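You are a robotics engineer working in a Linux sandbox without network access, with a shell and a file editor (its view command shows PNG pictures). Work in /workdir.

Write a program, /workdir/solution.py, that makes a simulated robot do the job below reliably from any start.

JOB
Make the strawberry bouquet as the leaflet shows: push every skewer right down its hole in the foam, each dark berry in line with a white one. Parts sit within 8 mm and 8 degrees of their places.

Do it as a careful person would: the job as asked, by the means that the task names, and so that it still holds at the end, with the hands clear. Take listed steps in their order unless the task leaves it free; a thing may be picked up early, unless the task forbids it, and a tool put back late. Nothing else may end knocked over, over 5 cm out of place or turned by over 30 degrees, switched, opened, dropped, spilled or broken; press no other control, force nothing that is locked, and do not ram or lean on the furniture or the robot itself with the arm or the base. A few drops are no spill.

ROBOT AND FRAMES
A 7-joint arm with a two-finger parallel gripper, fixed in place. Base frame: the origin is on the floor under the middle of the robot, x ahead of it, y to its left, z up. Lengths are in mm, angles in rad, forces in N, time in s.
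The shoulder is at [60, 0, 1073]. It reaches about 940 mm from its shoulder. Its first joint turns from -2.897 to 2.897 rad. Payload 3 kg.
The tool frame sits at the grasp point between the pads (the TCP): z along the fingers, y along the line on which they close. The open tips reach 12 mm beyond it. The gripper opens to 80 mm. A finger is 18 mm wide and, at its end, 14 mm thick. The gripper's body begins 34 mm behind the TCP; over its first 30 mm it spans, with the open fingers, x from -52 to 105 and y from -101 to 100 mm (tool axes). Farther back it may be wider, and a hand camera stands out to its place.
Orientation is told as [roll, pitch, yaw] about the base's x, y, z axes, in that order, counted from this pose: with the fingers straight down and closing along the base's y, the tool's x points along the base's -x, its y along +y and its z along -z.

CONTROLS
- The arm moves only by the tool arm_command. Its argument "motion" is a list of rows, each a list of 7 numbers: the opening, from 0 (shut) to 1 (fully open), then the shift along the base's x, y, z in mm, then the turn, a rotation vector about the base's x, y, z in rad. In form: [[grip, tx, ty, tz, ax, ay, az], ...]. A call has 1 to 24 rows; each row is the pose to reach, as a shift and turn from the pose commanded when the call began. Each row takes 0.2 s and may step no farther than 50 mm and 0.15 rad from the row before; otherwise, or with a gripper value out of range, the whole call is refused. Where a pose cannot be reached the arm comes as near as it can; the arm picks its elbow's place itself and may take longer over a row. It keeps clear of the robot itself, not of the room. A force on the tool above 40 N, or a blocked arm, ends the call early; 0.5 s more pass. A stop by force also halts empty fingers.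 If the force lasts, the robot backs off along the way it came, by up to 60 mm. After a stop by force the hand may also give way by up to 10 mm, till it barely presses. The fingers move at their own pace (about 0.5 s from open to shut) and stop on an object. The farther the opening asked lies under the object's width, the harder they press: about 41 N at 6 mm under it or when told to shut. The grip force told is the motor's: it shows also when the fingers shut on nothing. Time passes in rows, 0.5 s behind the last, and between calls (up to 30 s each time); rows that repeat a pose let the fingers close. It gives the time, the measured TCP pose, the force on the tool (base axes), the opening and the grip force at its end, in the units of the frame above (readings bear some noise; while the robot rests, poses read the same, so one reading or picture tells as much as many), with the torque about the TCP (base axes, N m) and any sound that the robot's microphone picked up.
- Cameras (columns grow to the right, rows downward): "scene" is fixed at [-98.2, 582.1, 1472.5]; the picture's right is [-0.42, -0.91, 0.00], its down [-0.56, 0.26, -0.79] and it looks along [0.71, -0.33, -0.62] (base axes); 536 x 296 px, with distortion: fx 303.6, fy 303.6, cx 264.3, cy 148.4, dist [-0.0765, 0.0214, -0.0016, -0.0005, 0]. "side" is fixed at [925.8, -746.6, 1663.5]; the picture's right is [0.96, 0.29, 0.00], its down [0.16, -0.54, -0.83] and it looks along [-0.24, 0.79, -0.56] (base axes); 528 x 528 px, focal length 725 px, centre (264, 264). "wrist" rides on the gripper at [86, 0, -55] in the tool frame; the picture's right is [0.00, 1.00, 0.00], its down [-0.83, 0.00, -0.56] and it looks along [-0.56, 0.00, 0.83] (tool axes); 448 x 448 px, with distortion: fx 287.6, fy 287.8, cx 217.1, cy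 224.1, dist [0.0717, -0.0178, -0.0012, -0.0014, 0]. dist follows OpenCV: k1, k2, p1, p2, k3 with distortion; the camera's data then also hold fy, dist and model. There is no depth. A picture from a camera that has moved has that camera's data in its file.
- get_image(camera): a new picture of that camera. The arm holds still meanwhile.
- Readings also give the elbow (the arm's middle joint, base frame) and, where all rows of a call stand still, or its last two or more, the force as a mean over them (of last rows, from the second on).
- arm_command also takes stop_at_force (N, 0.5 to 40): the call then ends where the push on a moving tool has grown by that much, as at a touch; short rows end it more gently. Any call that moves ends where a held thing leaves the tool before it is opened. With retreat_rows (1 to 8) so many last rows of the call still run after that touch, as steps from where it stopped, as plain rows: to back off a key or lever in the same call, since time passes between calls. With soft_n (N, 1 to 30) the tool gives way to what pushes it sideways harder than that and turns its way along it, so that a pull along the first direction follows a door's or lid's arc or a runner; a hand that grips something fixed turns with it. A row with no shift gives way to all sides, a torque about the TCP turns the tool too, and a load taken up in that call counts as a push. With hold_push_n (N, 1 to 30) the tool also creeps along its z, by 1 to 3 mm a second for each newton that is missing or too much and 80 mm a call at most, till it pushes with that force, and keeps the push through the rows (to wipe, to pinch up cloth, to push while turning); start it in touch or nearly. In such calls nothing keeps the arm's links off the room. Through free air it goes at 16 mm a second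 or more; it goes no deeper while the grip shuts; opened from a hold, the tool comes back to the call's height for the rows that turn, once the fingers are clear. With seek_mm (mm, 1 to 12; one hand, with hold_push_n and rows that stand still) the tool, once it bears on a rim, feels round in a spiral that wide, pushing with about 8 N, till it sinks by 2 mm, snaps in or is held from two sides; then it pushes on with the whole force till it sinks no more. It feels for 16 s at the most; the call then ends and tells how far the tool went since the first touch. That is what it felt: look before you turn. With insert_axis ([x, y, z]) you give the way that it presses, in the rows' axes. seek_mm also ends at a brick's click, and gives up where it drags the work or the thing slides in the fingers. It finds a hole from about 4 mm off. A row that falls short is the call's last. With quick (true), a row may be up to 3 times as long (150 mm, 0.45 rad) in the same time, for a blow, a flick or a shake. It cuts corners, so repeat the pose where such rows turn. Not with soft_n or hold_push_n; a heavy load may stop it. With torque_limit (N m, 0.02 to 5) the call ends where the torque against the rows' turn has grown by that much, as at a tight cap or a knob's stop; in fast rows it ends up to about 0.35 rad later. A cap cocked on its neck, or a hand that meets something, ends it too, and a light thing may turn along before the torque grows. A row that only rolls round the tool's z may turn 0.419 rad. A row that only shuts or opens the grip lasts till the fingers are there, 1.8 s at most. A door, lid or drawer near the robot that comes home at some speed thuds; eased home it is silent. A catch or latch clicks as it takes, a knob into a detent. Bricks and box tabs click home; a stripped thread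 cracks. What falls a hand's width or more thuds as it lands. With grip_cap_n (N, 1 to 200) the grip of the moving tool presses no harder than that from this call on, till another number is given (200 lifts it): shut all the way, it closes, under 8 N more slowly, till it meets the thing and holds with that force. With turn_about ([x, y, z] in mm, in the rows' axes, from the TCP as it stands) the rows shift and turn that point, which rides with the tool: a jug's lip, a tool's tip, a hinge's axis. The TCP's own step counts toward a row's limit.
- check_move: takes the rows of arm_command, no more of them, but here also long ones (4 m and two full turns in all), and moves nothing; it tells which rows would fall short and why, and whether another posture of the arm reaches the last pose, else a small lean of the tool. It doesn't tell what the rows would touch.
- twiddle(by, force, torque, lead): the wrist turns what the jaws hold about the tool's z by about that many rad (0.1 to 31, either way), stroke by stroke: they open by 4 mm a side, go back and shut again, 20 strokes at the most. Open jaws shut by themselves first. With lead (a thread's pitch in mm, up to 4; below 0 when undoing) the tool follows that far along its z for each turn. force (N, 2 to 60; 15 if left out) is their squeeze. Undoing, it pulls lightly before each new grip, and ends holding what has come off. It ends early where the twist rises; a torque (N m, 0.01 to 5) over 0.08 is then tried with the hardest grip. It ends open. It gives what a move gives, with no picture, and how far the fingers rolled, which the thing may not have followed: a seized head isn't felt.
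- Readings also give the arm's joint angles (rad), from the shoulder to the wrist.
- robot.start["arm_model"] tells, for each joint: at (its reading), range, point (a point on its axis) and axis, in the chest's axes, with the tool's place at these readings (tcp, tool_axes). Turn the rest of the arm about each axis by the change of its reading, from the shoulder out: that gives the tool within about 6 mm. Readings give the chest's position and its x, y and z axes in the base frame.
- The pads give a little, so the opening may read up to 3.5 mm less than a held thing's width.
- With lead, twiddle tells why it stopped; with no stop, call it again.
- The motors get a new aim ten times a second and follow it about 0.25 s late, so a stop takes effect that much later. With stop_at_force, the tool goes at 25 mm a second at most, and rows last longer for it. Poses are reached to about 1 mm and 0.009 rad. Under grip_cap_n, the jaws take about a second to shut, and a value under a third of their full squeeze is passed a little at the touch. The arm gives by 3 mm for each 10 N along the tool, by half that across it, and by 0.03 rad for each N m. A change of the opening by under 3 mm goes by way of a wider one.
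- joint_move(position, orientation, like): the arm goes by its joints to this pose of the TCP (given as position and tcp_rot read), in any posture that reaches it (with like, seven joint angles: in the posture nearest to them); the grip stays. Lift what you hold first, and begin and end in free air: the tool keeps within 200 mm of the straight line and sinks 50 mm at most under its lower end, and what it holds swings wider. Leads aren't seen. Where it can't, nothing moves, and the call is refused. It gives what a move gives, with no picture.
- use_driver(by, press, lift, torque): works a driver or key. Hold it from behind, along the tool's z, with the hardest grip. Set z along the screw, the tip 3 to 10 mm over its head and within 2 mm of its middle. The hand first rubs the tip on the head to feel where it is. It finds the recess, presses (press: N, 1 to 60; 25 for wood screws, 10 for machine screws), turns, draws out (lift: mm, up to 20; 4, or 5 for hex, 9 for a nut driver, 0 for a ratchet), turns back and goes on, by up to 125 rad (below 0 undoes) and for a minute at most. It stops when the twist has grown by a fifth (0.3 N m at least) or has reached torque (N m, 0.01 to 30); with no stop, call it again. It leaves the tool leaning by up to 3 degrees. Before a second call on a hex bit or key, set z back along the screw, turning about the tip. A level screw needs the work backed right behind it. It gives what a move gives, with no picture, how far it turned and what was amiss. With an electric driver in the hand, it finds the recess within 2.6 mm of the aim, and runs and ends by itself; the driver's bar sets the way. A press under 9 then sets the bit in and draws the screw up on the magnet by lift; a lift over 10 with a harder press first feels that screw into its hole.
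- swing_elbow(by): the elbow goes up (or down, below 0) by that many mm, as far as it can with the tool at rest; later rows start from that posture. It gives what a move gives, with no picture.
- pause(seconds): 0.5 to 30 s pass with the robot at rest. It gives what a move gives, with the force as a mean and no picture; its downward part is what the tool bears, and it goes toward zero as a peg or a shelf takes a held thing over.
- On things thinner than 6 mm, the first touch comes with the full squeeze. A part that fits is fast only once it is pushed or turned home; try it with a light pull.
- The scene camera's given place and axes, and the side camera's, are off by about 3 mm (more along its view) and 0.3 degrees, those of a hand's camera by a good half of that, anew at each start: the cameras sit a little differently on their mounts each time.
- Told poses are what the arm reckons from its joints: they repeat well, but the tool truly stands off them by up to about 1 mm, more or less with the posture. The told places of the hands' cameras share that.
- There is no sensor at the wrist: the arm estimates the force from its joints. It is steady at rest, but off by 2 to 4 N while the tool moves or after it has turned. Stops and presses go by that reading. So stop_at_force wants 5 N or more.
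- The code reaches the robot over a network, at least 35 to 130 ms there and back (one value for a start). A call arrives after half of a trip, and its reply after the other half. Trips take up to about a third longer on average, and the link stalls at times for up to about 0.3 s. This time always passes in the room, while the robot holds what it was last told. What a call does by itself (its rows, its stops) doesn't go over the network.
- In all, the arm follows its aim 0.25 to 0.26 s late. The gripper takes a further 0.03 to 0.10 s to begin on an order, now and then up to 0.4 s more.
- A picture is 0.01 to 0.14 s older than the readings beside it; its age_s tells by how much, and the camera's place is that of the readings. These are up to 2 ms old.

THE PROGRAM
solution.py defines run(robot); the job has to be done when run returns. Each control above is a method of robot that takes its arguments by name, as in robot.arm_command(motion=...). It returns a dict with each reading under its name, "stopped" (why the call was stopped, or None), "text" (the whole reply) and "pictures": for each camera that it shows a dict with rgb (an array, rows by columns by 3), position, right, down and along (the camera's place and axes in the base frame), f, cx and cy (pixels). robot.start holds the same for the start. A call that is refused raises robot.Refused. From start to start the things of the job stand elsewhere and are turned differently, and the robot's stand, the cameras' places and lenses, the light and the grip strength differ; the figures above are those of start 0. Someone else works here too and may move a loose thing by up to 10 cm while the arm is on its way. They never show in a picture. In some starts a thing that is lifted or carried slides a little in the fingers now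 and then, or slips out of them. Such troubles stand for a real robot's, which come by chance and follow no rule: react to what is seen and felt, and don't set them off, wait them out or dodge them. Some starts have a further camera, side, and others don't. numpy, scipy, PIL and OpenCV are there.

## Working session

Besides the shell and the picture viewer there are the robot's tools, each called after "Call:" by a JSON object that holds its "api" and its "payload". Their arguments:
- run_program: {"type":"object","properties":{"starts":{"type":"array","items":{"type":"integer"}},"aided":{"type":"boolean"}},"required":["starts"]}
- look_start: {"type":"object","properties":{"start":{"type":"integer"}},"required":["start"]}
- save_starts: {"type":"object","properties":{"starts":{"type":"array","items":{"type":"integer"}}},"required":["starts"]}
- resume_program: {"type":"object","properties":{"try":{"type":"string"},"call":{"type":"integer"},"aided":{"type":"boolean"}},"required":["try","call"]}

Start 0 reads:
t: 0.0
position: [415.5, 60.9, 1146.2]
tcp_rot: [0.0, 0.002, 0.0]
wrist_force: [0.0, 0.0, 0.0]
moment: [0.0, 0.0, 0.0]
gripper_width: 80.0
finger_force: 0.0
joint angles: [0.131, -0.628, 0.031, 2.471, 0.019, 1.3, 0.15]
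elbow: [-59.0, -13.0, 1376.9]
chest position: [0.0, 0.1, 1072.9]
chest axes: [[1.0, 0.0, 0.0], [0.0, 1.0, 0.0], [0.0, 0.0, 1.0]]
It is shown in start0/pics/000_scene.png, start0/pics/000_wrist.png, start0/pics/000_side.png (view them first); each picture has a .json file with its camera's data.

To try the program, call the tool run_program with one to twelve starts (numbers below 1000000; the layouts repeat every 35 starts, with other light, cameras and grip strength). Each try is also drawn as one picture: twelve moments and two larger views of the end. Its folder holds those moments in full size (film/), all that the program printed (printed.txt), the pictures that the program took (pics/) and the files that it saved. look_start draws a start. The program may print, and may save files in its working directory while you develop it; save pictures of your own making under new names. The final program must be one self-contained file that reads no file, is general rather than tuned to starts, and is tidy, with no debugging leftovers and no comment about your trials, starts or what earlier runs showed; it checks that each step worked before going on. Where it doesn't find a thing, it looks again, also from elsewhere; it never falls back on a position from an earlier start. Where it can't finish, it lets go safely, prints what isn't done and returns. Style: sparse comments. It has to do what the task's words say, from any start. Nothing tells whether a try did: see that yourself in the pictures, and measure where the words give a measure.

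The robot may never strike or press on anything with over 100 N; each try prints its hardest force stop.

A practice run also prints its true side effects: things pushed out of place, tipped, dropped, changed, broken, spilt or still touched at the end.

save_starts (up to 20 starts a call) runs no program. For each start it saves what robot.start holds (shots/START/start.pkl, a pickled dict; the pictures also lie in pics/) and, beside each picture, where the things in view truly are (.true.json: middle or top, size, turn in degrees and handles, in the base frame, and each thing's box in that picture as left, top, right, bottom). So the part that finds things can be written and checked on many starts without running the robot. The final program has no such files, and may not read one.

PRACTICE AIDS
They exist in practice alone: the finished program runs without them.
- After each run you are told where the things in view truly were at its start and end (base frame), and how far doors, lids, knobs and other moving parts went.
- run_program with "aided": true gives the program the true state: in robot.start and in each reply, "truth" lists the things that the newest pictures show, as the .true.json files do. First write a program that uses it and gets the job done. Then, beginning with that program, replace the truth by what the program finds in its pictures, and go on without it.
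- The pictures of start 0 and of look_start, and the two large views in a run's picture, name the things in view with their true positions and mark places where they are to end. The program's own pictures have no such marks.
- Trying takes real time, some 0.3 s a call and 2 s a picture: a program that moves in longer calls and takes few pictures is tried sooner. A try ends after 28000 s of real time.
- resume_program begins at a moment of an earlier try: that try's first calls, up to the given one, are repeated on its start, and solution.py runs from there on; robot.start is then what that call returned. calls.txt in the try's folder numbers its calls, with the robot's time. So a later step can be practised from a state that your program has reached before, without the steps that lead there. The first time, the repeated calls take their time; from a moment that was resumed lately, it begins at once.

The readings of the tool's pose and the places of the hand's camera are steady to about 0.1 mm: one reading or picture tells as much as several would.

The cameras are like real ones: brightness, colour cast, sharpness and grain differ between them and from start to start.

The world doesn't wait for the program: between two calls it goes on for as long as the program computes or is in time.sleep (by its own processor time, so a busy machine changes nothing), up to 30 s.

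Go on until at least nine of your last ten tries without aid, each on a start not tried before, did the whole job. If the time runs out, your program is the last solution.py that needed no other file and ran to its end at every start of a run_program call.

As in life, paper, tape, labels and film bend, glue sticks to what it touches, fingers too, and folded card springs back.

```bash
cd /workdir; ls -laR . | head -50; cat start0/pics/*.json
```

```text
.:
total 16
drwxr-xr-x  4 agent agent 4096 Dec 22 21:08 .
drwxr-xr-x 22 root  root  4096 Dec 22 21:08 ..
drwxr-xr-x  2 agent agent 4096 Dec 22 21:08 pics
drwxr-xr-x  3 agent agent 4096 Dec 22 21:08 start0

./pics:
total 8
drwxr-xr-x 2 agent agent 4096 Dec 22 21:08 .
drwxr-xr-x 4 agent agent 4096 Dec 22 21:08 ..

./start0:
total 12
drwxr-xr-x 3 agent agent 4096 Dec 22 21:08 .
drwxr-xr-x 4 agent agent 4096 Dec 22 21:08 ..
drwxr-xr-x 2 agent agent 4096 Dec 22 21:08 pics

./start0/pics:
total 960
drwxr-xr-x 2 agent agent   4096 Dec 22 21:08 .
drwxr-xr-x 3 agent agent   4096 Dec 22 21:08 ..
-rw-r--r-- 1 agent agent    276 Jan  1  1970 000_scene.json
-rw-r--r-- 1 agent agent 250171 Jan  1  1970 000_scene.png
-rw-r--r-- 1 agent agent    196 Jan  1  1970 000_side.json
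-rw-r--r-- 1 agent agent 441159 Jan  1  1970 000_side.png
-rw-r--r-- 1 agent agent    269 Jan  1  1970 000_wrist.json
-rw-r--r-- 1 agent agent 262473 Jan  1  1970 000_wrist.png
{"position": [-98.2, 582.1, 1472.5], "right": [-0.4229, -0.9062, 0.0], "down": [-0.5592, 0.261, -0.7869], "along": [0.7131, -0.3327, -0.6171], "f": 303.6, "cx": 264.3, "cy": 148.4, "fy": 303.6, "dist": [-0.0765, 0.0214, -0.0016, -0.0005, 0], "model": "radial", "age_s": 0.045}{"position": [925.8, -746.6, 1663.5], "right": [0.9578, 0.2874, 0.0], "down": [0.1608, -0.5361, -0.8287], "along": [-0.2381, 0.7937, -0.5597], "f": 725.3, "cx": 264.0, "cy": 264.0, "age_s": 0.049}{"position": [329.9, 61.5, 1201.6], "right": [0.0007, 1.0, -0.0009], "down": [0.8278, -0.0, 0.561], "along": [0.561, -0.0011, -0.8278], "f": 287.6, "cx": 217.1, "cy": 224.1, "fy": 287.8, "dist": [0.0717, -0.0178, -0.0012, -0.0014, 0], "model": "radial", "age_s": 0.054}
```

View /workdir/start0/pics/000_scene.png

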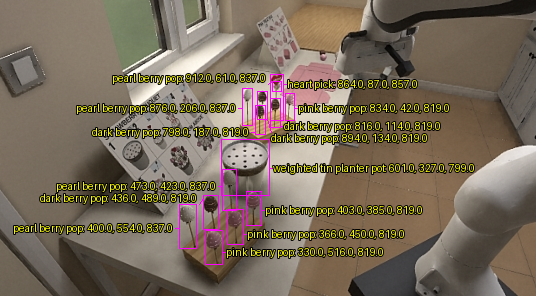

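View /workdir/start0/pics/000_wrist.png

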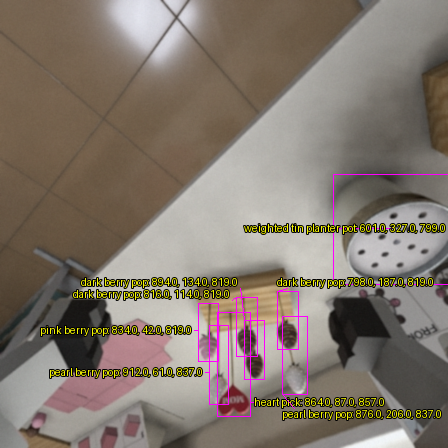

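View /workdir/start0/pics/000_side.png

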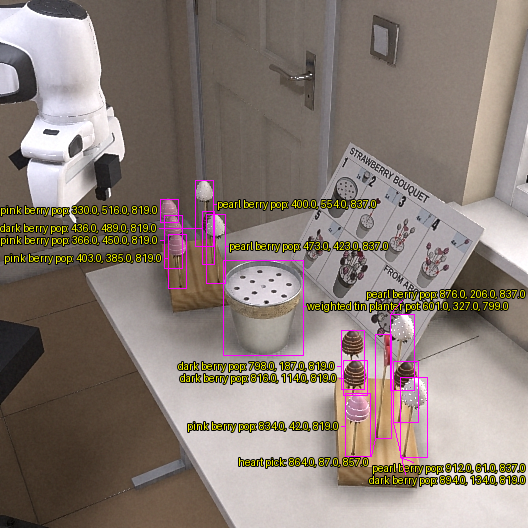

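Call:
{"api": "save_starts", "payload": {"starts": [0,1,2,3,4,5,6,7,8,9,10,11,12,13,14,15,16,17,18,19]}}

```text
shots/0: start.pkl, pics/000_scene.true.json, pics/000_wrist.true.json, pics/000_side.true.json
shots/1: start.pkl, pics/000_scene.true.json, pics/000_wrist.true.json, pics/000_side.true.json
shots/2: start.pkl, pics/000_scene.true.json, pics/000_wrist.true.json, pics/000_side.true.json
shots/3: start.pkl, pics/000_scene.true.json, pics/000_wrist.true.json, pics/000_side.true.json
shots/4: start.pkl, pics/000_scene.true.json, pics/000_wrist.true.json, pics/000_side.true.json
shots/5: start.pkl, pics/000_scene.true.json, pics/000_wrist.true.json, pics/000_side.true.json
shots/6: start.pkl, pics/000_scene.true.json, pics/000_wrist.true.json, pics/000_side.true.json
shots/7: start.pkl, pics/000_scene.true.json, pics/000_wrist.true.json, pics/000_side.true.json
shots/8: start.pkl, pics/000_scene.true.json, pics/000_wrist.true.json, pics/000_side.true.json
shots/9: start.pkl, pics/000_scene.true.json, pics/000_wrist.true.json, pics/000_side.true.json
shots/10: start.pkl, pics/000_scene.true.json, pics/000_wrist.true.json, pics/000_side.true.json
shots/11: start.pkl, pics/000_scene.true.json, pics/000_wrist.true.json, pics/000_side.true.json
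shots/12: start.pkl, pics/000_scene.true.json, pics/000_wrist.true.json, pics/000_side.true.json
shots/13: start.pkl, pics/000_scene.true.json, pics/000_wrist.true.json, pics/000_side.true.json
shots/14: start.pkl, pics/000_scene.true.json, pics/000_wrist.true.json, pics/000_side.true.json
shots/15: start.pkl, pics/000_scene.true.json, pics/000_wrist.true.json, pics/000_side.true.json
shots/16: start.pkl, pics/000_scene.true.json, pics/000_wrist.true.json, pics/000_side.true.json
shots/17: start.pkl, pics/000_scene.true.json, pics/000_wrist.true.json, pics/000_side.true.json
shots/18: start.pkl, pics/000_scene.true.json, pics/000_wrist.true.json, pics/000_side.true.json
shots/19: start.pkl, pics/000_scene.true.json, pics/000_wrist.true.json, pics/000_side.true.json
```

Call:
{"api": "look_start", "payload": {"start": 1}}

```text
t: 0.0
position: [437.6, 106.9, 1164.8]
tcp_rot: [0.0, 0.0, 0.0]
wrist_force: [0.0, 0.0, 0.0]
moment: [0.0, 0.0, 0.0]
gripper_width: 80.0
finger_force: 0.0
joint angles: [0.227, -0.529, 0.038, 2.351, 0.021, 1.319, 0.257]
elbow: [-27.0, -17.2, 1387.2]
chest position: [-0.1, 0.1, 1072.9]
chest axes: [[1.0, 0.0, 0.0], [0.0, 1.0, 0.0], [0.0, 0.0, 1.0]]
pictures: runs/002_start1/pics/000_scene.png, runs/002_start1/pics/000_wrist.png, runs/002_start1/pics/000_side.png
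```

```bash
cd /workdir; ls -R shots/0 runs; cat shots/0/pics/000_scene.true.json; echo; python3 -c "
import pickle
s=pickle.load(open('shots/0/start.pkl','rb'))
for k,v in s.items():
    if k!='pictures': print(k,v)
for k,v in s['pictures'].items(): print(k,{a:(b if a!='rgb' else b.shape) for a,b in v.items()})
"; nproc; free -g; python3 -V; pip list 2>/dev/null
```

```text
runs:
002_start1

runs/002_start1:
pics

runs/002_start1/pics:
000_scene.json
000_scene.png
000_side.json
000_side.png
000_wrist.json
000_wrist.png

shots/0:
pics
start.pkl

shots/0/pics:
000_scene.json
000_scene.png
000_scene.true.json
000_side.json
000_side.png
000_side.true.json
000_wrist.json
000_wrist.png
000_wrist.true.json
{"time_s": 0.0, "things": [{"name": "weighted tin planter pot", "centre": [601.0, 327.0, 799.0], "size": [151.0, 151.0, 138.0], "yaw": -66.0, "tilt": 0, "foot_top_z": [730.0, 868.0], "box": [221, 139, 269, 195]}, {"name": "heart pick", "centre": [864.0, 87.0, 857.0], "size": [55.0, 5.0, 242.0], "yaw": -76.0, "tilt": 1, "foot_top_z": [736.0, 978.0], "box": [270, 74, 283, 120]}, {"name": "pearl berry pop", "centre": [400.0, 554.0, 837.0], "size": [37.0, 37.0, 201.0], "yaw": -61.0, "tilt": 0, "foot_top_z": [736.0, 937.0], "box": [179, 204, 196, 248]}, {"name": "pearl berry pop", "centre": [473.0, 423.0, 837.0], "size": [37.0, 37.0, 201.0], "yaw": -61.0, "tilt": 0, "foot_top_z": [736.0, 937.0], "box": [222, 169, 236, 210]}, {"name": "pearl berry pop", "centre": [876.0, 206.0, 837.0], "size": [37.0, 37.0, 201.0], "yaw": -76.0, "tilt": 1, "foot_top_z": [736.0, 938.0], "box": [242, 88, 252, 125]}, {"name": "pearl berry pop", "centre": [912.0, 61.0, 837.0], "size": [37.0, 37.0, 201.0], "yaw": -76.0, "tilt": 1, "foot_top_z": [736.0, 938.0], "box": [272, 81, 281, 91]}, {"name": "pink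 berry pop", "centre": [330.0, 516.0, 819.0], "size": [37.0, 37.0, 166.0], "yaw": -61.0, "tilt": 0, "foot_top_z": [736.0, 902.0], "box": [205, 230, 222, 264]}, {"name": "dark berry pop", "centre": [816.0, 114.0, 819.0], "size": [37.0, 37.0, 166.0], "yaw": -76.0, "tilt": 1, "foot_top_z": [736.0, 903.0], "box": [270, 98, 280, 127]}, {"name": "pink berry pop", "centre": [366.0, 450.0, 819.0], "size": [37.0, 37.0, 166.0], "yaw": -61.0, "tilt": 0, "foot_top_z": [736.0, 902.0], "box": [227, 209, 243, 244]}, {"name": "dark berry pop", "centre": [798.0, 187.0, 819.0], "size": [37.0, 37.0, 166.0], "yaw": -76.0, "tilt": 1, "foot_top_z": [736.0, 903.0], "box": [255, 105, 265, 134]}, {"name": "pink berry pop", "centre": [403.0, 385.0, 819.0], "size": [37.0, 37.0, 166.0], "yaw": -61.0, "tilt": 0, "foot_top_z": [736.0, 902.0], "box": [246, 191, 261, 225]}, {"name": "dark berry pop", "centre": [436.0, 489.0, 819.0], "size": [37.0, 37.0, 166.0], "yaw": -61.0, "tilt": 0, "foot_top_z": [736.0, 902.0], "box": [203, 195, 218, 229]}, {"name": "pink berry pop", "centre": [834.0, 42.0, 819.0], "size": [37.0, 37.0, 166.0], "yaw": -76.0, "tilt": 1, "foot_top_z": [736.0, 903.0], "box": [285, 93, 294, 120]}, {"name": "dark berry pop", "centre": [894.0, 134.0, 819.0], "size": [37.0, 37.0, 166.0], "yaw": -76.0, "tilt": 1, "foot_top_z": [736.0, 903.0], "box": [257, 91, 267, 119]}]}
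stopped None
text t: 0.0
position: [415.5, 60.9, 1146.2]
tcp_rot: [0.0, 0.002, 0.0]
wrist_force: [0.0, 0.0, 0.0]
moment: [0.0, 0.0, 0.0]
gripper_width: 80.0
finger_force: 0.0
joint angles: [0.131, -0.628, 0.031, 2.471, 0.019, 1.3, 0.15]
elbow: [-59.0, -13.0, 1376.9]
chest position: [0.0, 0.1, 1072.9]
chest axes: [[1.0, 0.0, 0.0], [0.0, 1.0, 0.0], [0.0, 0.0, 1.0]]
t 0.0
position [415.5, 60.9, 1146.2]
tcp_rot [0.0, 0.002, 0.0]
wrist_force [0.0, 0.0, 0.0]
moment [0.0, 0.0, 0.0]
gripper_width 80.0
finger_force 0.0
joint angles [0.131, -0.628, 0.031, 2.471, 0.019, 1.3, 0.15]
elbow [-59.0, -13.0, 1376.9]
chest position [0.0, 0.1, 1072.9]
chest axes [[1.0, 0.0, 0.0], [0.0, 1.0, 0.0], [0.0, 0.0, 1.0]]
arm_model {'at': [0.1302, -0.62919, 0.03194, 2.47174, 0.01955, 1.29975, 0.15097], 'range': [[-2.86234, 2.86234], [-1.72788, 1.72788], [-2.86234, 2.86234], [0.10472, 3.03687], [-2.86234, 2.86234], [-0.57596, 3.12414], [-3.64774, 2.07694]], 'point': [[60.0, 0.0, 0.0], [60.0, 0.0, 0.0], [-124.4, -24.1, 255.5], [-58.6, -12.9, 304.0], [328.7, 47.6, 280.3], [328.7, 47.6, 280.3], [415.6, 60.9, 173.2]], 'axis': [[0.0, 0.0, 1.0], [-0.1299, 0.9915, 0.0], [-0.5835, -0.0764, 0.8085], [-0.1555, 0.9877, -0.0188], [0.9523, 0.1448, -0.2687], [-0.1503, 0.9886, 0.0], [-0.001, -0.0001, -1.0]], 'slides': [False, False, False, False, False, False, False], 'tcp': [415.5, 60.8, 73.2], 'tool_axes': [[-1.0, 0.0001, 0.001], [0.0001, 1.0, -0.0001], [-0.001, -0.0001, -1.0]]}
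scene {'position': array([ -98.2,  582.1, 1472.5]), 'right': array([-0.4229, -0.9062,  0.    ]), 'down': array([-0.5592,  0.261 , -0.7869]), 'along': array([ 0.7131, -0.3327, -0.6171]), 'f': 303.6, 'cx': 264.3, 'cy': 148.4, 'fy': 303.6, 'dist': array([-0.0765,  0.0214, -0.0016, -0.0005,  0.    ]), 'model': 'radial', 'age_s': 0.045, 'rgb': (296, 536, 3)}
wrist {'position': array([ 329.9,   61.5, 1201.6]), 'right': array([ 7.e-04,  1.e+00, -9.e-04]), 'down': array([ 0.8278, -0.    ,  0.561 ]), 'along': array([ 0.561 , -0.0011, -0.8278]), 'f': 287.6, 'cx': 217.1, 'cy': 224.1, 'fy': 287.8, 'dist': array([ 0.0717, -0.0178, -0.0012, -0.0014,  0.    ]), 'model': 'radial', 'age_s': 0.054, 'rgb': (448, 448, 3)}
side {'position': array([ 925.8, -746.6, 1663.5]), 'right': array([0.9578, 0.2874, 0.    ]), 'down': array([ 0.1608, -0.5361, -0.8287]), 'along': array([-0.2381,  0.7937, -0.5597]), 'f': 725.3, 'cx': 264.0, 'cy': 264.0, 'age_s': 0.049, 'rgb': (528, 528, 3)}
2
               total        used        free      shared  buff/cache   available
Mem:               3           0           3           0           0           3
Swap:              0           0           0
Python 3.13.15
```

View /workdir/runs/002_start1/pics/000_side.png

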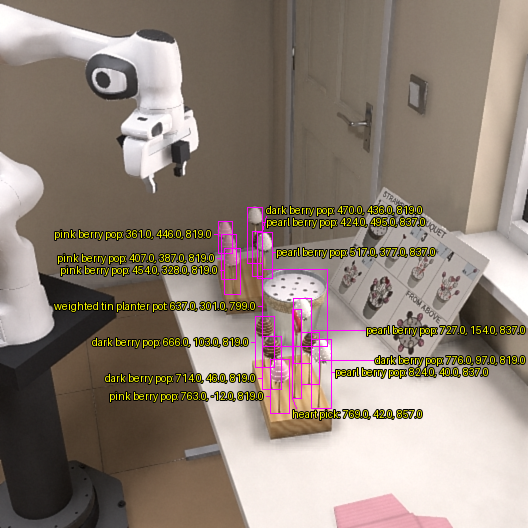

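Call:
{"api": "save_starts", "payload": {"starts": [20,21,22,23,24,25,26,27,28,29,30,31,32,33,34,35,36,37,38,39]}}

```text
shots/20: start.pkl, pics/000_scene.true.json, pics/000_wrist.true.json, pics/000_side.true.json
shots/21: start.pkl, pics/000_scene.true.json, pics/000_wrist.true.json, pics/000_side.true.json
shots/22: start.pkl, pics/000_scene.true.json, pics/000_wrist.true.json, pics/000_side.true.json
shots/23: start.pkl, pics/000_scene.true.json, pics/000_wrist.true.json, pics/000_side.true.json
shots/24: start.pkl, pics/000_scene.true.json, pics/000_wrist.true.json, pics/000_side.true.json
shots/25: start.pkl, pics/000_scene.true.json, pics/000_wrist.true.json, pics/000_side.true.json
shots/26: start.pkl, pics/000_scene.true.json, pics/000_wrist.true.json, pics/000_side.true.json
shots/27: start.pkl, pics/000_scene.true.json, pics/000_wrist.true.json, pics/000_side.true.json
shots/28: start.pkl, pics/000_scene.true.json, pics/000_wrist.true.json, pics/000_side.true.json
shots/29: start.pkl, pics/000_scene.true.json, pics/000_wrist.true.json, pics/000_side.true.json
shots/30: start.pkl, pics/000_scene.true.json, pics/000_wrist.true.json, pics/000_side.true.json
shots/31: start.pkl, pics/000_scene.true.json, pics/000_wrist.true.json, pics/000_side.true.json
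shots/32: start.pkl, pics/000_scene.true.json, pics/000_wrist.true.json, pics/000_side.true.json
shots/33: start.pkl, pics/000_scene.true.json, pics/000_wrist.true.json, pics/000_side.true.json
shots/34: start.pkl, pics/000_scene.true.json, pics/000_wrist.true.json, pics/000_side.true.json
shots/35: start.pkl, pics/000_scene.true.json, pics/000_wrist.true.json, pics/000_side.true.json
shots/36: start.pkl, pics/000_scene.true.json, pics/000_wrist.true.json, pics/000_side.true.json
shots/37: start.pkl, pics/000_scene.true.json, pics/000_wrist.true.json, pics/000_side.true.json
shots/38: start.pkl, pics/000_scene.true.json, pics/000_wrist.true.json, pics/000_side.true.json
shots/39: start.pkl, pics/000_scene.true.json, pics/000_wrist.true.json, pics/000_side.true.json
```

```bash
cd /workdir; mkdir -p v; cat > ov.py <<'E'
import json,numpy as np,cv2,pickle
for s in range(40):
    th={}
    allt=[]
    for c in ['scene','side','wrist']:
        for t in json.load(open(f'shots/{s}/pics/000_{c}.true.json'))['things']:
            th[(t['name'],tuple(t['centre']))]=t
    st=pickle.load(open(f'shots/{s}/start.pkl','rb'))
    n=len(json.load(open(f'shots/{s}/pics/000_scene.true.json'))['things'])
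    print(s,len(th),n,st['position'],list(st['pictures']),st['pictures']['scene']['position'],st['pictures']['scene']['rgb'].shape,st['pictures']['scene']['f'],st['pictures']['wrist']['f'],st['pictures']['wrist']['rgb'].shape)
    print('   ',' '.join(f"{k[0][:3]}({k[1][0]:.0f},{k[1][1]:.0f},y{t['yaw']:.0f})" for k,t in th.items()), set((k[0][:3],tuple(t['size']),t['foot_top_z'][0]) for k,t in th.items()))
E
python3 ov.py
python3 -c "
import cv2,numpy as np
im=cv2.imread('shots/0/pics/000_side.png')
cv2.imwrite('v/a.png',cv2.resize(im[130:500,150:500],None,fx=3.5,fy=3.5,interpolation=cv2.INTER_CUBIC))
"
```

```text
0 14 14 [415.5, 60.9, 1146.2] ['scene', 'wrist', 'side'] [ -98.2  582.1 1472.5] (296, 536, 3) 303.6 287.6 (448, 448, 3)
    wei(601,327,y-66) hea(864,87,y-76) pea(400,554,y-61) pea(473,423,y-61) pea(876,206,y-76) pea(912,61,y-76) pin(330,516,y-61) dar(816,114,y-76) pin(366,450,y-61) dar(798,187,y-76) pin(403,385,y-61) dar(436,489,y-61) pin(834,42,y-76) dar(894,134,y-76) {('dar', (37.0, 37.0, 166.0), 736.0), ('pin', (37.0, 37.0, 166.0), 736.0), ('hea', (55.0, 5.0, 242.0), 736.0), ('pea', (37.0, 37.0, 201.0), 736.0), ('wei', (151.0, 151.0, 138.0), 730.0)}
1 14 14 [437.6, 106.9, 1164.8] ['scene', 'wrist', 'side'] [ 854.2 -251.4 1616.7] (296, 536, 3) 271.7 287.6 (448, 448, 3)
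    wei(637,301,y-32) hea(769,42,y-50) pea(424,495,y-52) pea(517,377,y-52) pea(727,154,y-50) pea(824,40,y-50) pin(361,446,y-52) dar(714,46,y-50) pin(407,387,y-52) dar(666,103,y-50) pin(454,328,y-52) dar(470,436,y-52) pin(763,-12,y-50) dar(776,97,y-50) {('dar', (37.0, 37.0, 166.0), 736.0), ('pin', (37.0, 37.0, 166.0), 736.0), ('hea', (55.0, 5.0, 242.0), 736.0), ('pea', (37.0, 37.0, 201.0), 736.0), ('wei', (151.0, 151.0, 138.0), 730.0)}
2 15 15 [338.9, 435.0, 1112.7] ['scene', 'wrist', 'side'] [ 579.3 -298.  1661.3] (296, 536, 3) 288.5 287.6 (448, 448, 3)
    wei(628,317,y-71) hea(815,58,y-55) pea(368,559,y-18) pea(511,513,y-18) pea(784,174,y-55) pea(869,51,y-55) pin(344,483,y-18) dar(760,67,y-55) pin(415,460,y-18) dar(718,129,y-55) pin(486,437,y-18) dar(439,536,y-18) pin(803,5,y-55) dar(826,112,y-55) dry(427,499,y-18) {('dry', (200.0, 124.0, 46.0), 730.0), ('dar', (37.0, 37.0, 166.0), 736.0), ('pin', (37.0, 37.0, 166.0), 736.0), ('hea', (55.0, 5.0, 242.0), 736.0), ('pea', (37.0, 37.0, 201.0), 736.0), ('wei', (151.0, 151.0, 138.0), 730.0)}
3 14 14 [435.1, 194.4, 1116.6] ['scene', 'wrist', 'side'] [ 971.4  -69.7 1687.9] (296, 536, 3) 266.2 287.6 (448, 448, 3)
    wei(611,333,y-35) hea(810,140,y-19) pea(393,554,y-48) pea(494,443,y-48) pea(716,214,y-19) pea(858,167,y-19) pin(334,501,y-48) dar(762,115,y-19) pin(384,445,y-48) dar(691,139,y-19) pin(434,389,y-48) dar(444,499,y-48) pin(833,91,y-19) dar(787,191,y-19) {('dar', (37.0, 37.0, 166.0), 736.0), ('pin', (37.0, 37.0, 166.0), 736.0), ('hea', (55.0, 5.0, 242.0), 736.0), ('pea', (37.0, 37.0, 201.0), 736.0), ('wei', (151.0, 151.0, 138.0), 730.0)}
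4 14 14 [445.9, 33.5, 1139.9] ['scene', 'wrist', 'side'] [ 131.2  502.9 1652.8] (296, 536, 3) 306.5 287.6 (448, 448, 3)
    wei(663,295,y-40) hea(861,121,y-53) pea(449,580,y-27) pea(583,513,y-27) pea(824,235,y-53) pea(915,116,y-53) pin(413,509,y-27) dar(806,127,y-53) pin(480,475,y-27) dar(761,186,y-53) pin(547,442,y-27) dar(516,547,y-27) pin(852,67,y-53) dar(870,175,y-53) {('dar', (37.0, 37.0, 166.0), 736.0), ('pin', (37.0, 37.0, 166.0), 736.0), ('hea', (55.0, 5.0, 242.0), 736.0), ('pea', (37.0, 37.0, 201.0), 736.0), ('wei', (151.0, 151.0, 138.0), 730.0)}
5 14 14 [383.2, 120.6, 1128.0] ['scene', 'wrist', 'side'] [ 603.8 -495.1 1512.6] (296, 536, 3) 356.8 287.6 (448, 448, 3)
    wei(599,293,y-47) hea(863,87,y-51) pea(403,480,y-43) pea(512,377,y-43) pea(822,200,y-51) pea(918,84,y-51) pin(348,422,y-43) dar(808,91,y-51) pin(403,371,y-43) dar(761,149,y-51) pin(457,319,y-43) dar(457,429,y-43) pin(856,33,y-51) dar(870,142,y-51) {('dar', (37.0, 37.0, 166.0), 736.0), ('pin', (37.0, 37.0, 166.0), 736.0), ('hea', (55.0, 5.0, 242.0), 736.0), ('pea', (37.0, 37.0, 201.0), 736.0), ('wei', (151.0, 151.0, 138.0), 730.0)}
6 15 15 [390.9, 270.7, 1079.5] ['scene', 'wrist', 'side'] [ 619.7 -540.8 1497.3] (296, 536, 3) 329.5 287.6 (448, 448, 3)
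    wei(635,284,y-82) hea(817,17,y-71) pea(381,475,y-32) pea(508,397,y-32) pea(819,136,y-71) pea(867,-6,y-71) pin(339,408,y-32) dar(767,40,y-71) pin(402,368,y-32) dar(743,111,y-71) pin(466,329,y-32) dar(444,436,y-32) pin(791,-31,y-71) dar(843,65,y-71) dry(424,403,y-32) {('dry', (200.0, 124.0, 46.0), 730.0), ('dar', (37.0, 37.0, 166.0), 736.0), ('pin', (37.0, 37.0, 166.0), 736.0), ('hea', (55.0, 5.0, 242.0), 736.0), ('pea', (37.0, 37.0, 201.0), 736.0), ('wei', (151.0, 151.0, 138.0), 730.0)}
7 15 15 [324.8, 455.5, 1080.6] ['scene', 'wrist', 'side'] [ 955.  -844.3 2124.4] (296, 536, 3) 373.3 287.6 (448, 448, 3)
    wei(677,299,y-15) hea(757,9,y-45) pea(446,531,y-62) pea(516,398,y-62) pea(706,117,y-45) pea(812,11,y-45) pin(376,494,y-62) dar(702,8,y-45) pin(410,427,y-62) dar(649,61,y-45) pin(445,361,y-62) dar(481,465,y-62) pin(755,-45,y-45) dar(759,64,y-45) dry(446,446,y-62) {('dry', (200.0, 124.0, 46.0), 730.0), ('dar', (37.0, 37.0, 166.0), 736.0), ('pin', (37.0, 37.0, 166.0), 736.0), ('hea', (55.0, 5.0, 242.0), 736.0), ('pea', (37.0, 37.0, 201.0), 736.0), ('wei', (151.0, 151.0, 138.0), 730.0)}
8 14 14 [482.1, 4.6, 1168.1] ['scene', 'wrist', 'side'] [ 480.1 -840.8 1576.8] (296, 536, 3) 250.2 287.6 (448, 448, 3)
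    wei(691,-258,y-106) hea(572,-552,y-93) pea(676,131,y-75) pea(715,-14,y-75) pea(618,-441,y-93) pea(610,-591,y-93) pin(599,110,y-75) dar(534,-512,y-93) pin(619,37,y-75) dar(538,-437,y-93) pin(638,-35,y-75) dar(696,58,y-75) pin(530,-587,y-93) dar(614,-516,y-93) {('dar', (37.0, 37.0, 166.0), 736.0), ('pin', (37.0, 37.0, 166.0), 736.0), ('hea', (55.0, 5.0, 242.0), 736.0), ('pea', (37.0, 37.0, 201.0), 736.0), ('wei', (151.0, 151.0, 138.0), 730.0)}
9 15 15 [193.7, 371.6, 1078.9] ['scene', 'wrist', 'side'] [ 875.  -218.6 1646.2] (296, 536, 3) 246.6 287.6 (448, 448, 3)
    wei(646,265,y-32) hea(802,33,y-75) pea(444,579,y-79) pea(472,431,y-79) pea(811,152,y-75) pea(851,8,y-75) pin(366,564,y-79) dar(754,59,y-75) pin(379,490,y-79) dar(734,131,y-75) pin(393,417,y-79) dar(458,505,y-79) pin(774,-13,y-75) dar(831,80,y-75) dry(419,498,y-79) {('dry', (200.0, 124.0, 46.0), 730.0), ('dar', (37.0, 37.0, 166.0), 736.0), ('pin', (37.0, 37.0, 166.0), 736.0), ('hea', (55.0, 5.0, 242.0), 736.0), ('pea', (37.0, 37.0, 201.0), 736.0), ('wei', (151.0, 151.0, 138.0), 730.0)}
10 15 15 [365.9, 282.1, 1089.9] ['scene', 'wrist', 'side'] [ 540.4 -612.3 1900.5] (296, 536, 3) 373.3 287.6 (448, 448, 3)
    wei(648,273,y-24) hea(847,68,y-23) pea(426,538,y-42) pea(537,437,y-42) pea(758,148,y-23) pea(896,90,y-23) pin(372,479,y-42) dar(796,45,y-23) pin(428,428,y-42) dar(727,74,y-23) pin(483,378,y-42) dar(481,487,y-42) pin(865,16,y-23) dar(827,119,y-23) dry(455,458,y-42) {('dry', (200.0, 124.0, 46.0), 730.0), ('dar', (37.0, 37.0, 166.0), 736.0), ('pin', (37.0, 37.0, 166.0), 736.0), ('hea', (55.0, 5.0, 242.0), 736.0), ('pea', (37.0, 37.0, 201.0), 736.0), ('wei', (151.0, 151.0, 138.0), 730.0)}
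11 14 14 [481.8, 279.0, 1148.2] ['scene', 'wrist', 'side'] [ 814.6 -313.  1595.4] (296, 536, 3) 278.7 287.6 (448, 448, 3)
    wei(621,353,y-68) hea(838,88,y-57) pea(367,560,y-22) pea(506,503,y-22) pea(810,204,y-57) pea(892,78,y-57) pin(337,486,y-22) dar(784,98,y-57) pin(406,458,y-22) dar(743,161,y-57) pin(476,429,y-22) dar(436,532,y-22) pin(824,35,y-57) dar(851,141,y-57) {('dar', (37.0, 37.0, 166.0), 736.0), ('pin', (37.0, 37.0, 166.0), 736.0), ('hea', (55.0, 5.0, 242.0), 736.0), ('pea', (37.0, 37.0, 201.0), 736.0), ('wei', (151.0, 151.0, 138.0), 730.0)}
12 15 15 [500.4, -161.5, 1074.5] ['scene', 'wrist', 'side'] [ 780.2 -243.4 1690.5] (296, 536, 3) 268.0 287.6 (448, 448, 3)
    wei(631,272,y-14) hea(757,4,y-42) pea(412,483,y-63) pea(479,349,y-63) pea(699,109,y-42) pea(811,9,y-42) pin(341,447,y-63) dar(702,0,y-42) pin(374,380,y-63) dar(646,50,y-42) pin(408,313,y-63) dar(446,416,y-63) pin(757,-50,y-42) dar(755,59,y-42) dry(728,30,y-42) {('dry', (200.0, 124.0, 46.0), 730.0), ('dar', (37.0, 37.0, 166.0), 736.0), ('pin', (37.0, 37.0, 166.0), 736.0), ('hea', (55.0, 5.0, 242.0), 736.0), ('pea', (37.0, 37.0, 201.0), 736.0), ('wei', (151.0, 151.0, 138.0), 730.0)}
13 15 15 [291.5, 478.1, 1124.5] ['scene', 'wrist', 'side'] [ 701.6 -519.9 1961.9] (296, 536, 3) 373.3 287.6 (448, 448, 3)
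    wei(663,317,y-27) hea(854,45,y-36) pea(409,537,y-54) pea(498,416,y-54) pea(787,145,y-36) pea(907,56,y-36) pin(345,490,y-54) dar(799,36,y-36) pin(389,430,y-54) dar(739,81,y-36) pin(433,369,y-54) dar(454,477,y-54) pin(860,-9,y-36) dar(847,100,y-36) dry(422,454,y-54) {('dry', (200.0, 124.0, 46.0), 730.0), ('dar', (37.0, 37.0, 166.0), 736.0), ('pin', (37.0, 37.0, 166.0), 736.0), ('hea', (55.0, 5.0, 242.0), 736.0), ('pea', (37.0, 37.0, 201.0), 736.0), ('wei', (151.0, 151.0, 138.0), 730.0)}
14 14 14 [496.1, -120.1, 1136.6] ['scene', 'wrist', 'side'] [ 954.7 -503.5 1916.5] (296, 536, 3) 373.3 287.6 (448, 448, 3)
    wei(651,312,y-46) hea(802,35,y-9) pea(348,501,y-36) pea(470,413,y-36) pea(696,92,y-9) pea(845,69,y-9) pin(301,436,y-36) dar(758,2,y-9) pin(362,392,y-36) dar(684,14,y-9) pin(423,349,y-36) dar(409,457,y-36) pin(832,-10,y-9) dar(770,81,y-9) {('dar', (37.0, 37.0, 166.0), 736.0), ('pin', (37.0, 37.0, 166.0), 736.0), ('hea', (55.0, 5.0, 242.0), 736.0), ('pea', (37.0, 37.0, 201.0), 736.0), ('wei', (151.0, 151.0, 138.0), 730.0)}
15 14 14 [505.6, -18.9, 1130.1] ['scene', 'wrist', 'side'] [1041.7 -442.9 1427.4] (296, 536, 3) 304.2 287.6 (448, 448, 3)
    wei(642,339,y-46) hea(834,29,y-49) pea(317,487,y-41) pea(431,389,y-41) pea(789,140,y-49) pea(888,27,y-49) pin(265,426,y-41) dar(778,31,y-49) pin(322,377,y-41) dar(729,88,y-49) pin(379,328,y-41) dar(374,438,y-41) pin(828,-25,y-49) dar(839,84,y-49) {('dar', (37.0, 37.0, 166.0), 736.0), ('pin', (37.0, 37.0, 166.0), 736.0), ('hea', (55.0, 5.0, 242.0), 736.0), ('pea', (37.0, 37.0, 201.0), 736.0), ('wei', (151.0, 151.0, 138.0), 730.0)}
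16 15 15 [535.3, 27.3, 1086.9] ['scene', 'wrist', 'side'] [ -18.4  482.8 1640.1] (296, 536, 3) 373.3 287.6 (448, 448, 3)
    wei(606,302,y-27) hea(706,26,y-40) pea(395,580,y-27) pea(529,513,y-27) pea(645,129,y-40) pea(760,33,y-40) pin(359,509,y-27) dar(651,19,y-40) pin(426,475,y-27) dar(594,68,y-40) pin(493,441,y-27) dar(462,547,y-27) pin(709,-29,y-40) dar(703,81,y-40) dry(676,50,y-40) {('dry', (200.0, 124.0, 46.0), 730.0), ('dar', (37.0, 37.0, 166.0), 736.0), ('pin', (37.0, 37.0, 166.0), 736.0), ('hea', (55.0, 5.0, 242.0), 736.0), ('pea', (37.0, 37.0, 201.0), 736.0), ('wei', (151.0, 151.0, 138.0), 730.0)}
17 14 14 [426.5, -116.8, 1118.3] ['scene', 'wrist', 'side'] [ 805.9 -332.3 1666.9] (296, 536, 3) 277.2 287.6 (448, 448, 3)
    wei(638,329,y-34) hea(785,-2,y-74) pea(395,536,y-37) pea(515,446,y-37) pea(793,118,y-74) pea(834,-27,y-74) pin(347,472,y-37) dar(737,24,y-74) pin(407,427,y-37) dar(716,96,y-74) pin(467,382,y-37) dar(455,491,y-37) pin(757,-48,y-74) dar(814,46,y-74) {('dar', (37.0, 37.0, 166.0), 736.0), ('pin', (37.0, 37.0, 166.0), 736.0), ('hea', (55.0, 5.0, 242.0), 736.0), ('pea', (37.0, 37.0, 201.0), 736.0), ('wei', (151.0, 151.0, 138.0), 730.0)}
18 15 15 [389.2, 289.9, 1132.2] ['scene', 'wrist', 'side'] [ 621.1 -417.2 1515.8] (296, 536, 3) 312.6 287.6 (448, 448, 3)
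    wei(676,316,y-42) hea(851,95,y-68) pea(393,533,y-9) pea(541,509,y-9) pea(846,215,y-68) pea(902,75,y-68) pin(380,454,y-9) dar(800,115,y-68) pin(455,442,y-9) dar(772,185,y-68) pin(529,431,y-9) dar(467,521,y-9) pin(828,46,y-68) dar(874,145,y-68) dry(461,483,y-9) {('dry', (200.0, 124.0, 46.0), 730.0), ('dar', (37.0, 37.0, 166.0), 736.0), ('pin', (37.0, 37.0, 166.0), 736.0), ('hea', (55.0, 5.0, 242.0), 736.0), ('pea', (37.0, 37.0, 201.0), 736.0), ('wei', (151.0, 151.0, 138.0), 730.0)}
19 14 14 [459.5, -57.3, 1147.4] ['scene', 'wrist', 'side'] [ 767.7 -465.9 1400.9] (296, 536, 3) 287.1 287.6 (448, 448, 3)
    wei(613,290,y-37) hea(715,11,y-53) pea(448,579,y-75) pea(487,434,y-75) pea(680,125,y-53) pea(769,5,y-53) pin(371,557,y-75) dar(660,17,y-53) pin(391,485,y-75) dar(616,78,y-53) pin(411,413,y-75) dar(468,506,y-75) pin(705,-43,y-53) dar(724,65,y-53) {('dar', (37.0, 37.0, 166.0), 736.0), ('pin', (37.0, 37.0, 166.0), 736.0), ('hea', (55.0, 5.0, 242.0), 736.0), ('pea', (37.0, 37.0, 201.0), 736.0), ('wei', (151.0, 151.0, 138.0), 730.0)}
20 14 14 [399.6, 103.5, 1168.8] ['scene', 'wrist', 'side'] [ 730.3 -368.  1602.1] (296, 536, 3) 269.1 287.6 (448, 448, 3)
    wei(650,327,y-51) hea(803,34,y-14) pea(429,637,y-38) pea(547,545,y-38) pea(704,100,y-14) pea(849,63,y-14) pin(380,574,y-38) dar(757,4,y-14) pin(439,528,y-38) dar(684,23,y-14) pin(498,482,y-38) dar(488,591,y-38) pin(829,-14,y-14) dar(776,82,y-14) {('dar', (37.0, 37.0, 166.0), 736.0), ('pin', (37.0, 37.0, 166.0), 736.0), ('hea', (55.0, 5.0, 242.0), 736.0), ('pea', (37.0, 37.0, 201.0), 736.0), ('wei', (151.0, 151.0, 138.0), 730.0)}
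21 14 14 [278.6, 385.2, 1147.6] ['scene', 'wrist', 'side'] [ 490.1 -369.5 1601.4] (296, 536, 3) 298.0 287.6 (448, 448, 3)
    wei(627,272,y-74) hea(749,17,y-48) pea(483,585,y-74) pea(525,441,y-74) pea(702,128,y-48) pea(803,17,y-48) pin(406,563,y-74) dar(693,19,y-48) pin(427,491,y-74) dar(643,74,y-48) pin(448,419,y-74) dar(504,513,y-74) pin(744,-37,y-48) dar(753,72,y-48) {('dar', (37.0, 37.0, 166.0), 736.0), ('pin', (37.0, 37.0, 166.0), 736.0), ('hea', (55.0, 5.0, 242.0), 736.0), ('pea', (37.0, 37.0, 201.0), 736.0), ('wei', (151.0, 151.0, 138.0), 730.0)}
22 15 15 [329.0, 356.3, 1083.1] ['scene', 'wrist', 'side'] [ 629.  -476.5 1477.7] (296, 536, 3) 281.1 287.6 (448, 448, 3)
    wei(589,332,y-35) hea(780,3,y-42) pea(378,597,y-42) pea(489,497,y-42) pea(722,108,y-42) pea(834,8,y-42) pin(324,537,y-42) dar(725,-2,y-42) pin(380,487,y-42) dar(669,49,y-42) pin(436,437,y-42) dar(434,547,y-42) pin(780,-52,y-42) dar(778,58,y-42) dry(407,517,y-42) {('dry', (200.0, 124.0, 46.0), 730.0), ('dar', (37.0, 37.0, 166.0), 736.0), ('pin', (37.0, 37.0, 166.0), 736.0), ('hea', (55.0, 5.0, 242.0), 736.0), ('pea', (37.0, 37.0, 201.0), 736.0), ('wei', (151.0, 151.0, 138.0), 730.0)}
23 15 15 [188.9, 397.2, 1119.0] ['scene', 'wrist', 'side'] [ 761.1 -390.7 1574.2] (296, 536, 3) 294.4 287.6 (448, 448, 3)
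    wei(631,350,y-66) hea(775,53,y-55) pea(331,519,y-34) pea(456,435,y-34) pea(743,168,y-55) pea(829,45,y-55) pin(287,453,y-34) dar(721,61,y-55) pin(349,411,y-34) dar(678,123,y-55) pin(411,369,y-34) dar(394,477,y-34) pin(763,0,y-55) dar(786,107,y-55) dry(372,445,y-34) {('dry', (200.0, 124.0, 46.0), 730.0), ('dar', (37.0, 37.0, 166.0), 736.0), ('pin', (37.0, 37.0, 166.0), 736.0), ('hea', (55.0, 5.0, 242.0), 736.0), ('pea', (37.0, 37.0, 201.0), 736.0), ('wei', (151.0, 151.0, 138.0), 730.0)}
24 14 14 [541.2, -136.6, 1161.8] ['scene', 'wrist', 'side'] [ -24.7  446.4 1688.8] (296, 536, 3) 294.8 287.6 (448, 448, 3)
    wei(602,312,y-24) hea(857,153,y-45) pea(324,476,y-35) pea(446,390,y-35) pea(806,261,y-45) pea(912,155,y-45) pin(278,411,y-35) dar(802,152,y-45) pin(339,368,y-35) dar(749,205,y-45) pin(400,325,y-35) dar(385,433,y-35) pin(855,98,y-45) dar(859,208,y-45) {('dar', (37.0, 37.0, 166.0), 736.0), ('pin', (37.0, 37.0, 166.0), 736.0), ('hea', (55.0, 5.0, 242.0), 736.0), ('pea', (37.0, 37.0, 201.0), 736.0), ('wei', (151.0, 151.0, 138.0), 730.0)}
25 14 14 [291.7, 388.0, 1126.2] ['scene', 'wrist', 'side'] [ 737.4 -306.3 1610.6] (296, 536, 3) 261.2 287.6 (448, 448, 3)
    wei(608,261,y-73) hea(747,18,y-56) pea(496,600,y-50) pea(593,485,y-50) pea(716,134,y-56) pea(801,10,y-56) pin(435,548,y-50) dar(693,27,y-56) pin(483,491,y-50) dar(650,89,y-56) pin(532,433,y-50) dar(545,542,y-50) pin(735,-35,y-56) dar(759,72,y-56) {('dar', (37.0, 37.0, 166.0), 736.0), ('pin', (37.0, 37.0, 166.0), 736.0), ('hea', (55.0, 5.0, 242.0), 736.0), ('pea', (37.0, 37.0, 201.0), 736.0), ('wei', (151.0, 151.0, 138.0), 730.0)}
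26 14 14 [353.7, 122.2, 1153.6] ['scene', 'wrist', 'side'] [ 828.4 -455.7 1416.1] (296, 536, 3) 315.8 287.6 (448, 448, 3)
    wei(626,335,y-26) hea(749,74,y-49) pea(347,462,y-47) pea(449,352,y-47) pea(705,186,y-49) pea(804,72,y-49) pin(288,408,y-47) dar(694,77,y-49) pin(339,353,y-47) dar(645,134,y-49) pin(390,298,y-47) dar(398,407,y-47) pin(743,20,y-49) dar(754,129,y-49) {('dar', (37.0, 37.0, 166.0), 736.0), ('pin', (37.0, 37.0, 166.0), 736.0), ('hea', (55.0, 5.0, 242.0), 736.0), ('pea', (37.0, 37.0, 201.0), 736.0), ('wei', (151.0, 151.0, 138.0), 730.0)}
27 14 14 [523.7, -12.5, 1083.5] ['scene', 'wrist', 'side'] [-109.5  383.4 1453.2] (296, 536, 3) 333.7 287.6 (448, 448, 3)
    wei(642,274,y-36) hea(847,91,y-36) pea(422,506,y-44) pea(529,401,y-44) pea(779,190,y-36) pea(900,102,y-36) pin(366,449,y-44) dar(792,82,y-36) pin(420,397,y-44) dar(732,126,y-36) pin(473,344,y-44) dar(476,454,y-44) pin(853,37,y-36) dar(840,146,y-36) {('dar', (37.0, 37.0, 166.0), 736.0), ('pin', (37.0, 37.0, 166.0), 736.0), ('hea', (55.0, 5.0, 242.0), 736.0), ('pea', (37.0, 37.0, 201.0), 736.0), ('wei', (151.0, 151.0, 138.0), 730.0)}
28 15 15 [297.7, 474.8, 1125.2] ['scene', 'wrist', 'side'] [ 851.  -308.5 1597.2] (296, 536, 3) 260.4 287.6 (448, 448, 3)
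    wei(606,301,y-75) hea(748,-3,y-78) pea(410,561,y-45) pea(516,455,y-45) pea(764,116,y-78) pea(795,-31,y-78) pin(353,505,y-45) dar(701,26,y-78) pin(407,452,y-45) dar(686,99,y-78) pin(460,399,y-45) dar(463,508,y-45) pin(716,-48,y-78) dar(779,42,y-78) dry(435,480,y-45) {('dry', (200.0, 124.0, 46.0), 730.0), ('dar', (37.0, 37.0, 166.0), 736.0), ('pin', (37.0, 37.0, 166.0), 736.0), ('hea', (55.0, 5.0, 242.0), 736.0), ('pea', (37.0, 37.0, 201.0), 736.0), ('wei', (151.0, 151.0, 138.0), 730.0)}
29 14 14 [353.4, 194.5, 1132.0] ['scene', 'wrist', 'side'] [ 654.3 -338.9 1673.8] (296, 536, 3) 269.0 287.6 (448, 448, 3)
    wei(581,298,y-68) hea(790,-2,y-34) pea(433,624,y-33) pea(559,543,y-33) pea(720,94,y-34) pea(843,10,y-34) pin(390,557,y-33) dar(736,-14,y-34) pin(453,516,y-33) dar(674,29,y-34) pin(516,476,y-33) dar(496,584,y-33) pin(798,-56,y-34) dar(781,52,y-34) {('dar', (37.0, 37.0, 166.0), 736.0), ('pin', (37.0, 37.0, 166.0), 736.0), ('hea', (55.0, 5.0, 242.0), 736.0), ('pea', (37.0, 37.0, 201.0), 736.0), ('wei', (151.0, 151.0, 138.0), 730.0)}
30 14 14 [484.2, 65.8, 1135.6] ['scene', 'wrist', 'side'] [ 790.9 -513.  1435.9] (296, 536, 3) 294.1 287.6 (448, 448, 3)
    wei(634,268,y-81) hea(762,-7,y-51) pea(427,568,y-27) pea(561,501,y-27) pea(721,106,y-51) pea(817,-10,y-50) pin(391,497,y-27) dar(707,-3,y-50) pin(458,463,y-27) dar(660,55,y-50) pin(525,429,y-27) dar(494,535,y-27) pin(755,-61,y-51) dar(769,48,y-50) {('dar', (37.0, 37.0, 166.0), 736.0), ('pin', (37.0, 37.0, 166.0), 736.0), ('hea', (55.0, 5.0, 242.0), 736.0), ('pea', (37.0, 37.0, 201.0), 736.0), ('wei', (151.0, 151.0, 138.0), 730.0)}
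31 14 14 [406.7, 40.6, 1152.7] ['scene', 'wrist', 'side'] [ 949.4 -318.8 1605.2] (296, 536, 3) 284.3 287.6 (448, 448, 3)
    wei(603,284,y-50) hea(760,30,y-21) pea(381,476,y-49) pea(479,362,y-49) pea(668,107,y-21) pea(809,55,y-21) pin(321,424,y-49) dar(710,6,y-21) pin(369,367,y-49) dar(640,33,y-21) pin(418,310,y-49) dar(430,419,y-49) pin(780,-20,y-21) dar(738,81,y-21) {('dar', (37.0, 37.0, 166.0), 736.0), ('pin', (37.0, 37.0, 166.0), 736.0), ('hea', (55.0, 5.0, 242.0), 736.0), ('pea', (37.0, 37.0, 201.0), 736.0), ('wei', (151.0, 151.0, 138.0), 730.0)}
32 15 15 [400.8, 273.9, 1071.3] ['scene', 'wrist', 'side'] [ 958.5 -308.8 1453.5] (296, 536, 3) 267.6 287.6 (448, 448, 3)
    wei(639,338,y-27) hea(814,81,y-34) pea(407,569,y-26) pea(542,503,y-26) pea(743,177,y-34) pea(868,93,y-34) pin(372,497,y-26) dar(761,69,y-34) pin(439,464,y-26) dar(698,110,y-34) pin(506,431,y-26) dar(474,536,y-26) pin(823,27,y-34) dar(805,135,y-34) dry(457,501,y-26) {('dry', (200.0, 124.0, 46.0), 730.0), ('dar', (37.0, 37.0, 166.0), 736.0), ('pin', (37.0, 37.0, 166.0), 736.0), ('hea', (55.0, 5.0, 242.0), 736.0), ('pea', (37.0, 37.0, 201.0), 736.0), ('wei', (151.0, 151.0, 138.0), 730.0)}
33 15 15 [279.1, 441.3, 1121.5] ['scene', 'wrist', 'side'] [ 831.8 -432.8 1920. ] (296, 536, 3) 373.3 287.6 (448, 448, 3)
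    wei(630,352,y-26) hea(833,190,y-49) pea(304,513,y-19) pea(446,464,y-19) pea(788,301,y-49) pea(887,189,y-48) pin(279,437,y-19) dar(778,192,y-48) pin(350,413,y-19) dar(728,248,y-48) pin(421,389,y-19) dar(375,489,y-19) pin(827,136,y-48) dar(837,245,y-48) dry(363,451,y-19) {('dry', (200.0, 124.0, 46.0), 730.0), ('dar', (37.0, 37.0, 166.0), 736.0), ('pin', (37.0, 37.0, 166.0), 736.0), ('hea', (55.0, 5.0, 242.0), 736.0), ('pea', (37.0, 37.0, 201.0), 736.0), ('wei', (151.0, 151.0, 138.0), 730.0)}
34 14 14 [387.8, 134.4, 1126.9] ['scene', 'wrist', 'side'] [ -91.   474.6 1394.8] (296, 536, 3) 350.0 287.6 (448, 448, 3)
    wei(661,289,y-60) hea(841,55,y-22) pea(504,585,y-50) pea(601,471,y-50) pea(751,134,y-22) pea(890,79,y-22) pin(443,533,y-50) dar(791,32,y-22) pin(492,476,y-50) dar(721,61,y-22) pin(540,419,y-50) dar(553,528,y-50) pin(860,4,y-22) dar(821,107,y-22) {('dar', (37.0, 37.0, 166.0), 736.0), ('pin', (37.0, 37.0, 166.0), 736.0), ('hea', (55.0, 5.0, 242.0), 736.0), ('pea', (37.0, 37.0, 201.0), 736.0), ('wei', (151.0, 151.0, 138.0), 730.0)}
35 14 14 [405.0, -43.0, 1135.8] ['scene', 'wrist', 'side'] [ -14.5  507.3 1592.8] (296, 536, 3) 286.0 287.6 (448, 448, 3)
    wei(601,327,y-66) hea(864,87,y-76) pea(400,554,y-61) pea(473,423,y-61) pea(876,206,y-76) pea(912,61,y-76) pin(330,516,y-61) dar(816,114,y-76) pin(366,450,y-61) dar(798,187,y-76) pin(403,385,y-61) dar(436,489,y-61) pin(834,42,y-76) dar(894,134,y-76) {('dar', (37.0, 37.0, 166.0), 736.0), ('pin', (37.0, 37.0, 166.0), 736.0), ('hea', (55.0, 5.0, 242.0), 736.0), ('pea', (37.0, 37.0, 201.0), 736.0), ('wei', (151.0, 151.0, 138.0), 730.0)}
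36 14 14 [490.4, 29.3, 1160.0] ['scene', 'wrist', 'side'] [ 733.5 -425.1 1488.4] (296, 536, 3) 296.7 287.6 (448, 448, 3)
    wei(637,301,y-32) hea(769,42,y-50) pea(424,495,y-52) pea(517,377,y-52) pea(727,154,y-50) pea(824,40,y-50) pin(361,446,y-52) dar(714,46,y-50) pin(407,387,y-52) dar(666,103,y-50) pin(454,328,y-52) dar(470,436,y-52) pin(763,-12,y-50) dar(776,97,y-50) {('dar', (37.0, 37.0, 166.0), 736.0), ('pin', (37.0, 37.0, 166.0), 736.0), ('hea', (55.0, 5.0, 242.0), 736.0), ('pea', (37.0, 37.0, 201.0), 736.0), ('wei', (151.0, 151.0, 138.0), 730.0)}
37 14 14 [418.2, 158.8, 1145.8] ['scene', 'wrist', 'side'] [ 831.3 -752.7 2232.1] (296, 536, 3) 373.3 287.6 (448, 448, 3)
    wei(628,317,y-71) hea(815,58,y-55) pea(368,559,y-18) pea(511,513,y-18) pea(784,174,y-55) pea(869,51,y-55) pin(344,483,y-18) dar(760,67,y-55) pin(415,460,y-18) dar(718,129,y-55) pin(486,437,y-18) dar(439,536,y-18) pin(803,5,y-55) dar(826,112,y-55) {('dar', (37.0, 37.0, 166.0), 736.0), ('pin', (37.0, 37.0, 166.0), 736.0), ('hea', (55.0, 5.0, 242.0), 736.0), ('pea', (37.0, 37.0, 201.0), 736.0), ('wei', (151.0, 151.0, 138.0), 730.0)}
38 14 14 [465.3, 8.0, 1124.8] ['scene', 'wrist', 'side'] [  56.5  494.7 1687.1] (296, 536, 3) 296.4 287.6 (448, 448, 3)
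    wei(611,333,y-35) hea(810,140,y-19) pea(393,554,y-48) pea(494,443,y-48) pea(716,214,y-19) pea(858,167,y-19) pin(334,501,y-48) dar(762,115,y-19) pin(384,445,y-48) dar(691,139,y-19) pin(434,389,y-48) dar(444,499,y-48) pin(833,91,y-19) dar(787,191,y-19) {('dar', (37.0, 37.0, 166.0), 736.0), ('pin', (37.0, 37.0, 166.0), 736.0), ('hea', (55.0, 5.0, 242.0), 736.0), ('pea', (37.0, 37.0, 201.0), 736.0), ('wei', (151.0, 151.0, 138.0), 730.0)}
39 14 14 [399.3, 29.8, 1113.3] ['scene', 'wrist', 'side'] [ 772.4 -415.2 1471.4] (296, 536, 3) 307.3 287.6 (448, 448, 3)
    wei(663,295,y-40) hea(861,121,y-53) pea(449,580,y-27) pea(583,513,y-27) pea(824,235,y-53) pea(915,116,y-53) pin(413,509,y-27) dar(806,127,y-53) pin(480,475,y-27) dar(761,186,y-53) pin(547,442,y-27) dar(516,547,y-27) pin(852,67,y-53) dar(870,175,y-53) {('dar', (37.0, 37.0, 166.0), 736.0), ('pin', (37.0, 37.0, 166.0), 736.0), ('hea', (55.0, 5.0, 242.0), 736.0), ('pea', (37.0, 37.0, 201.0), 736.0), ('wei', (151.0, 151.0, 138.0), 730.0)}
```

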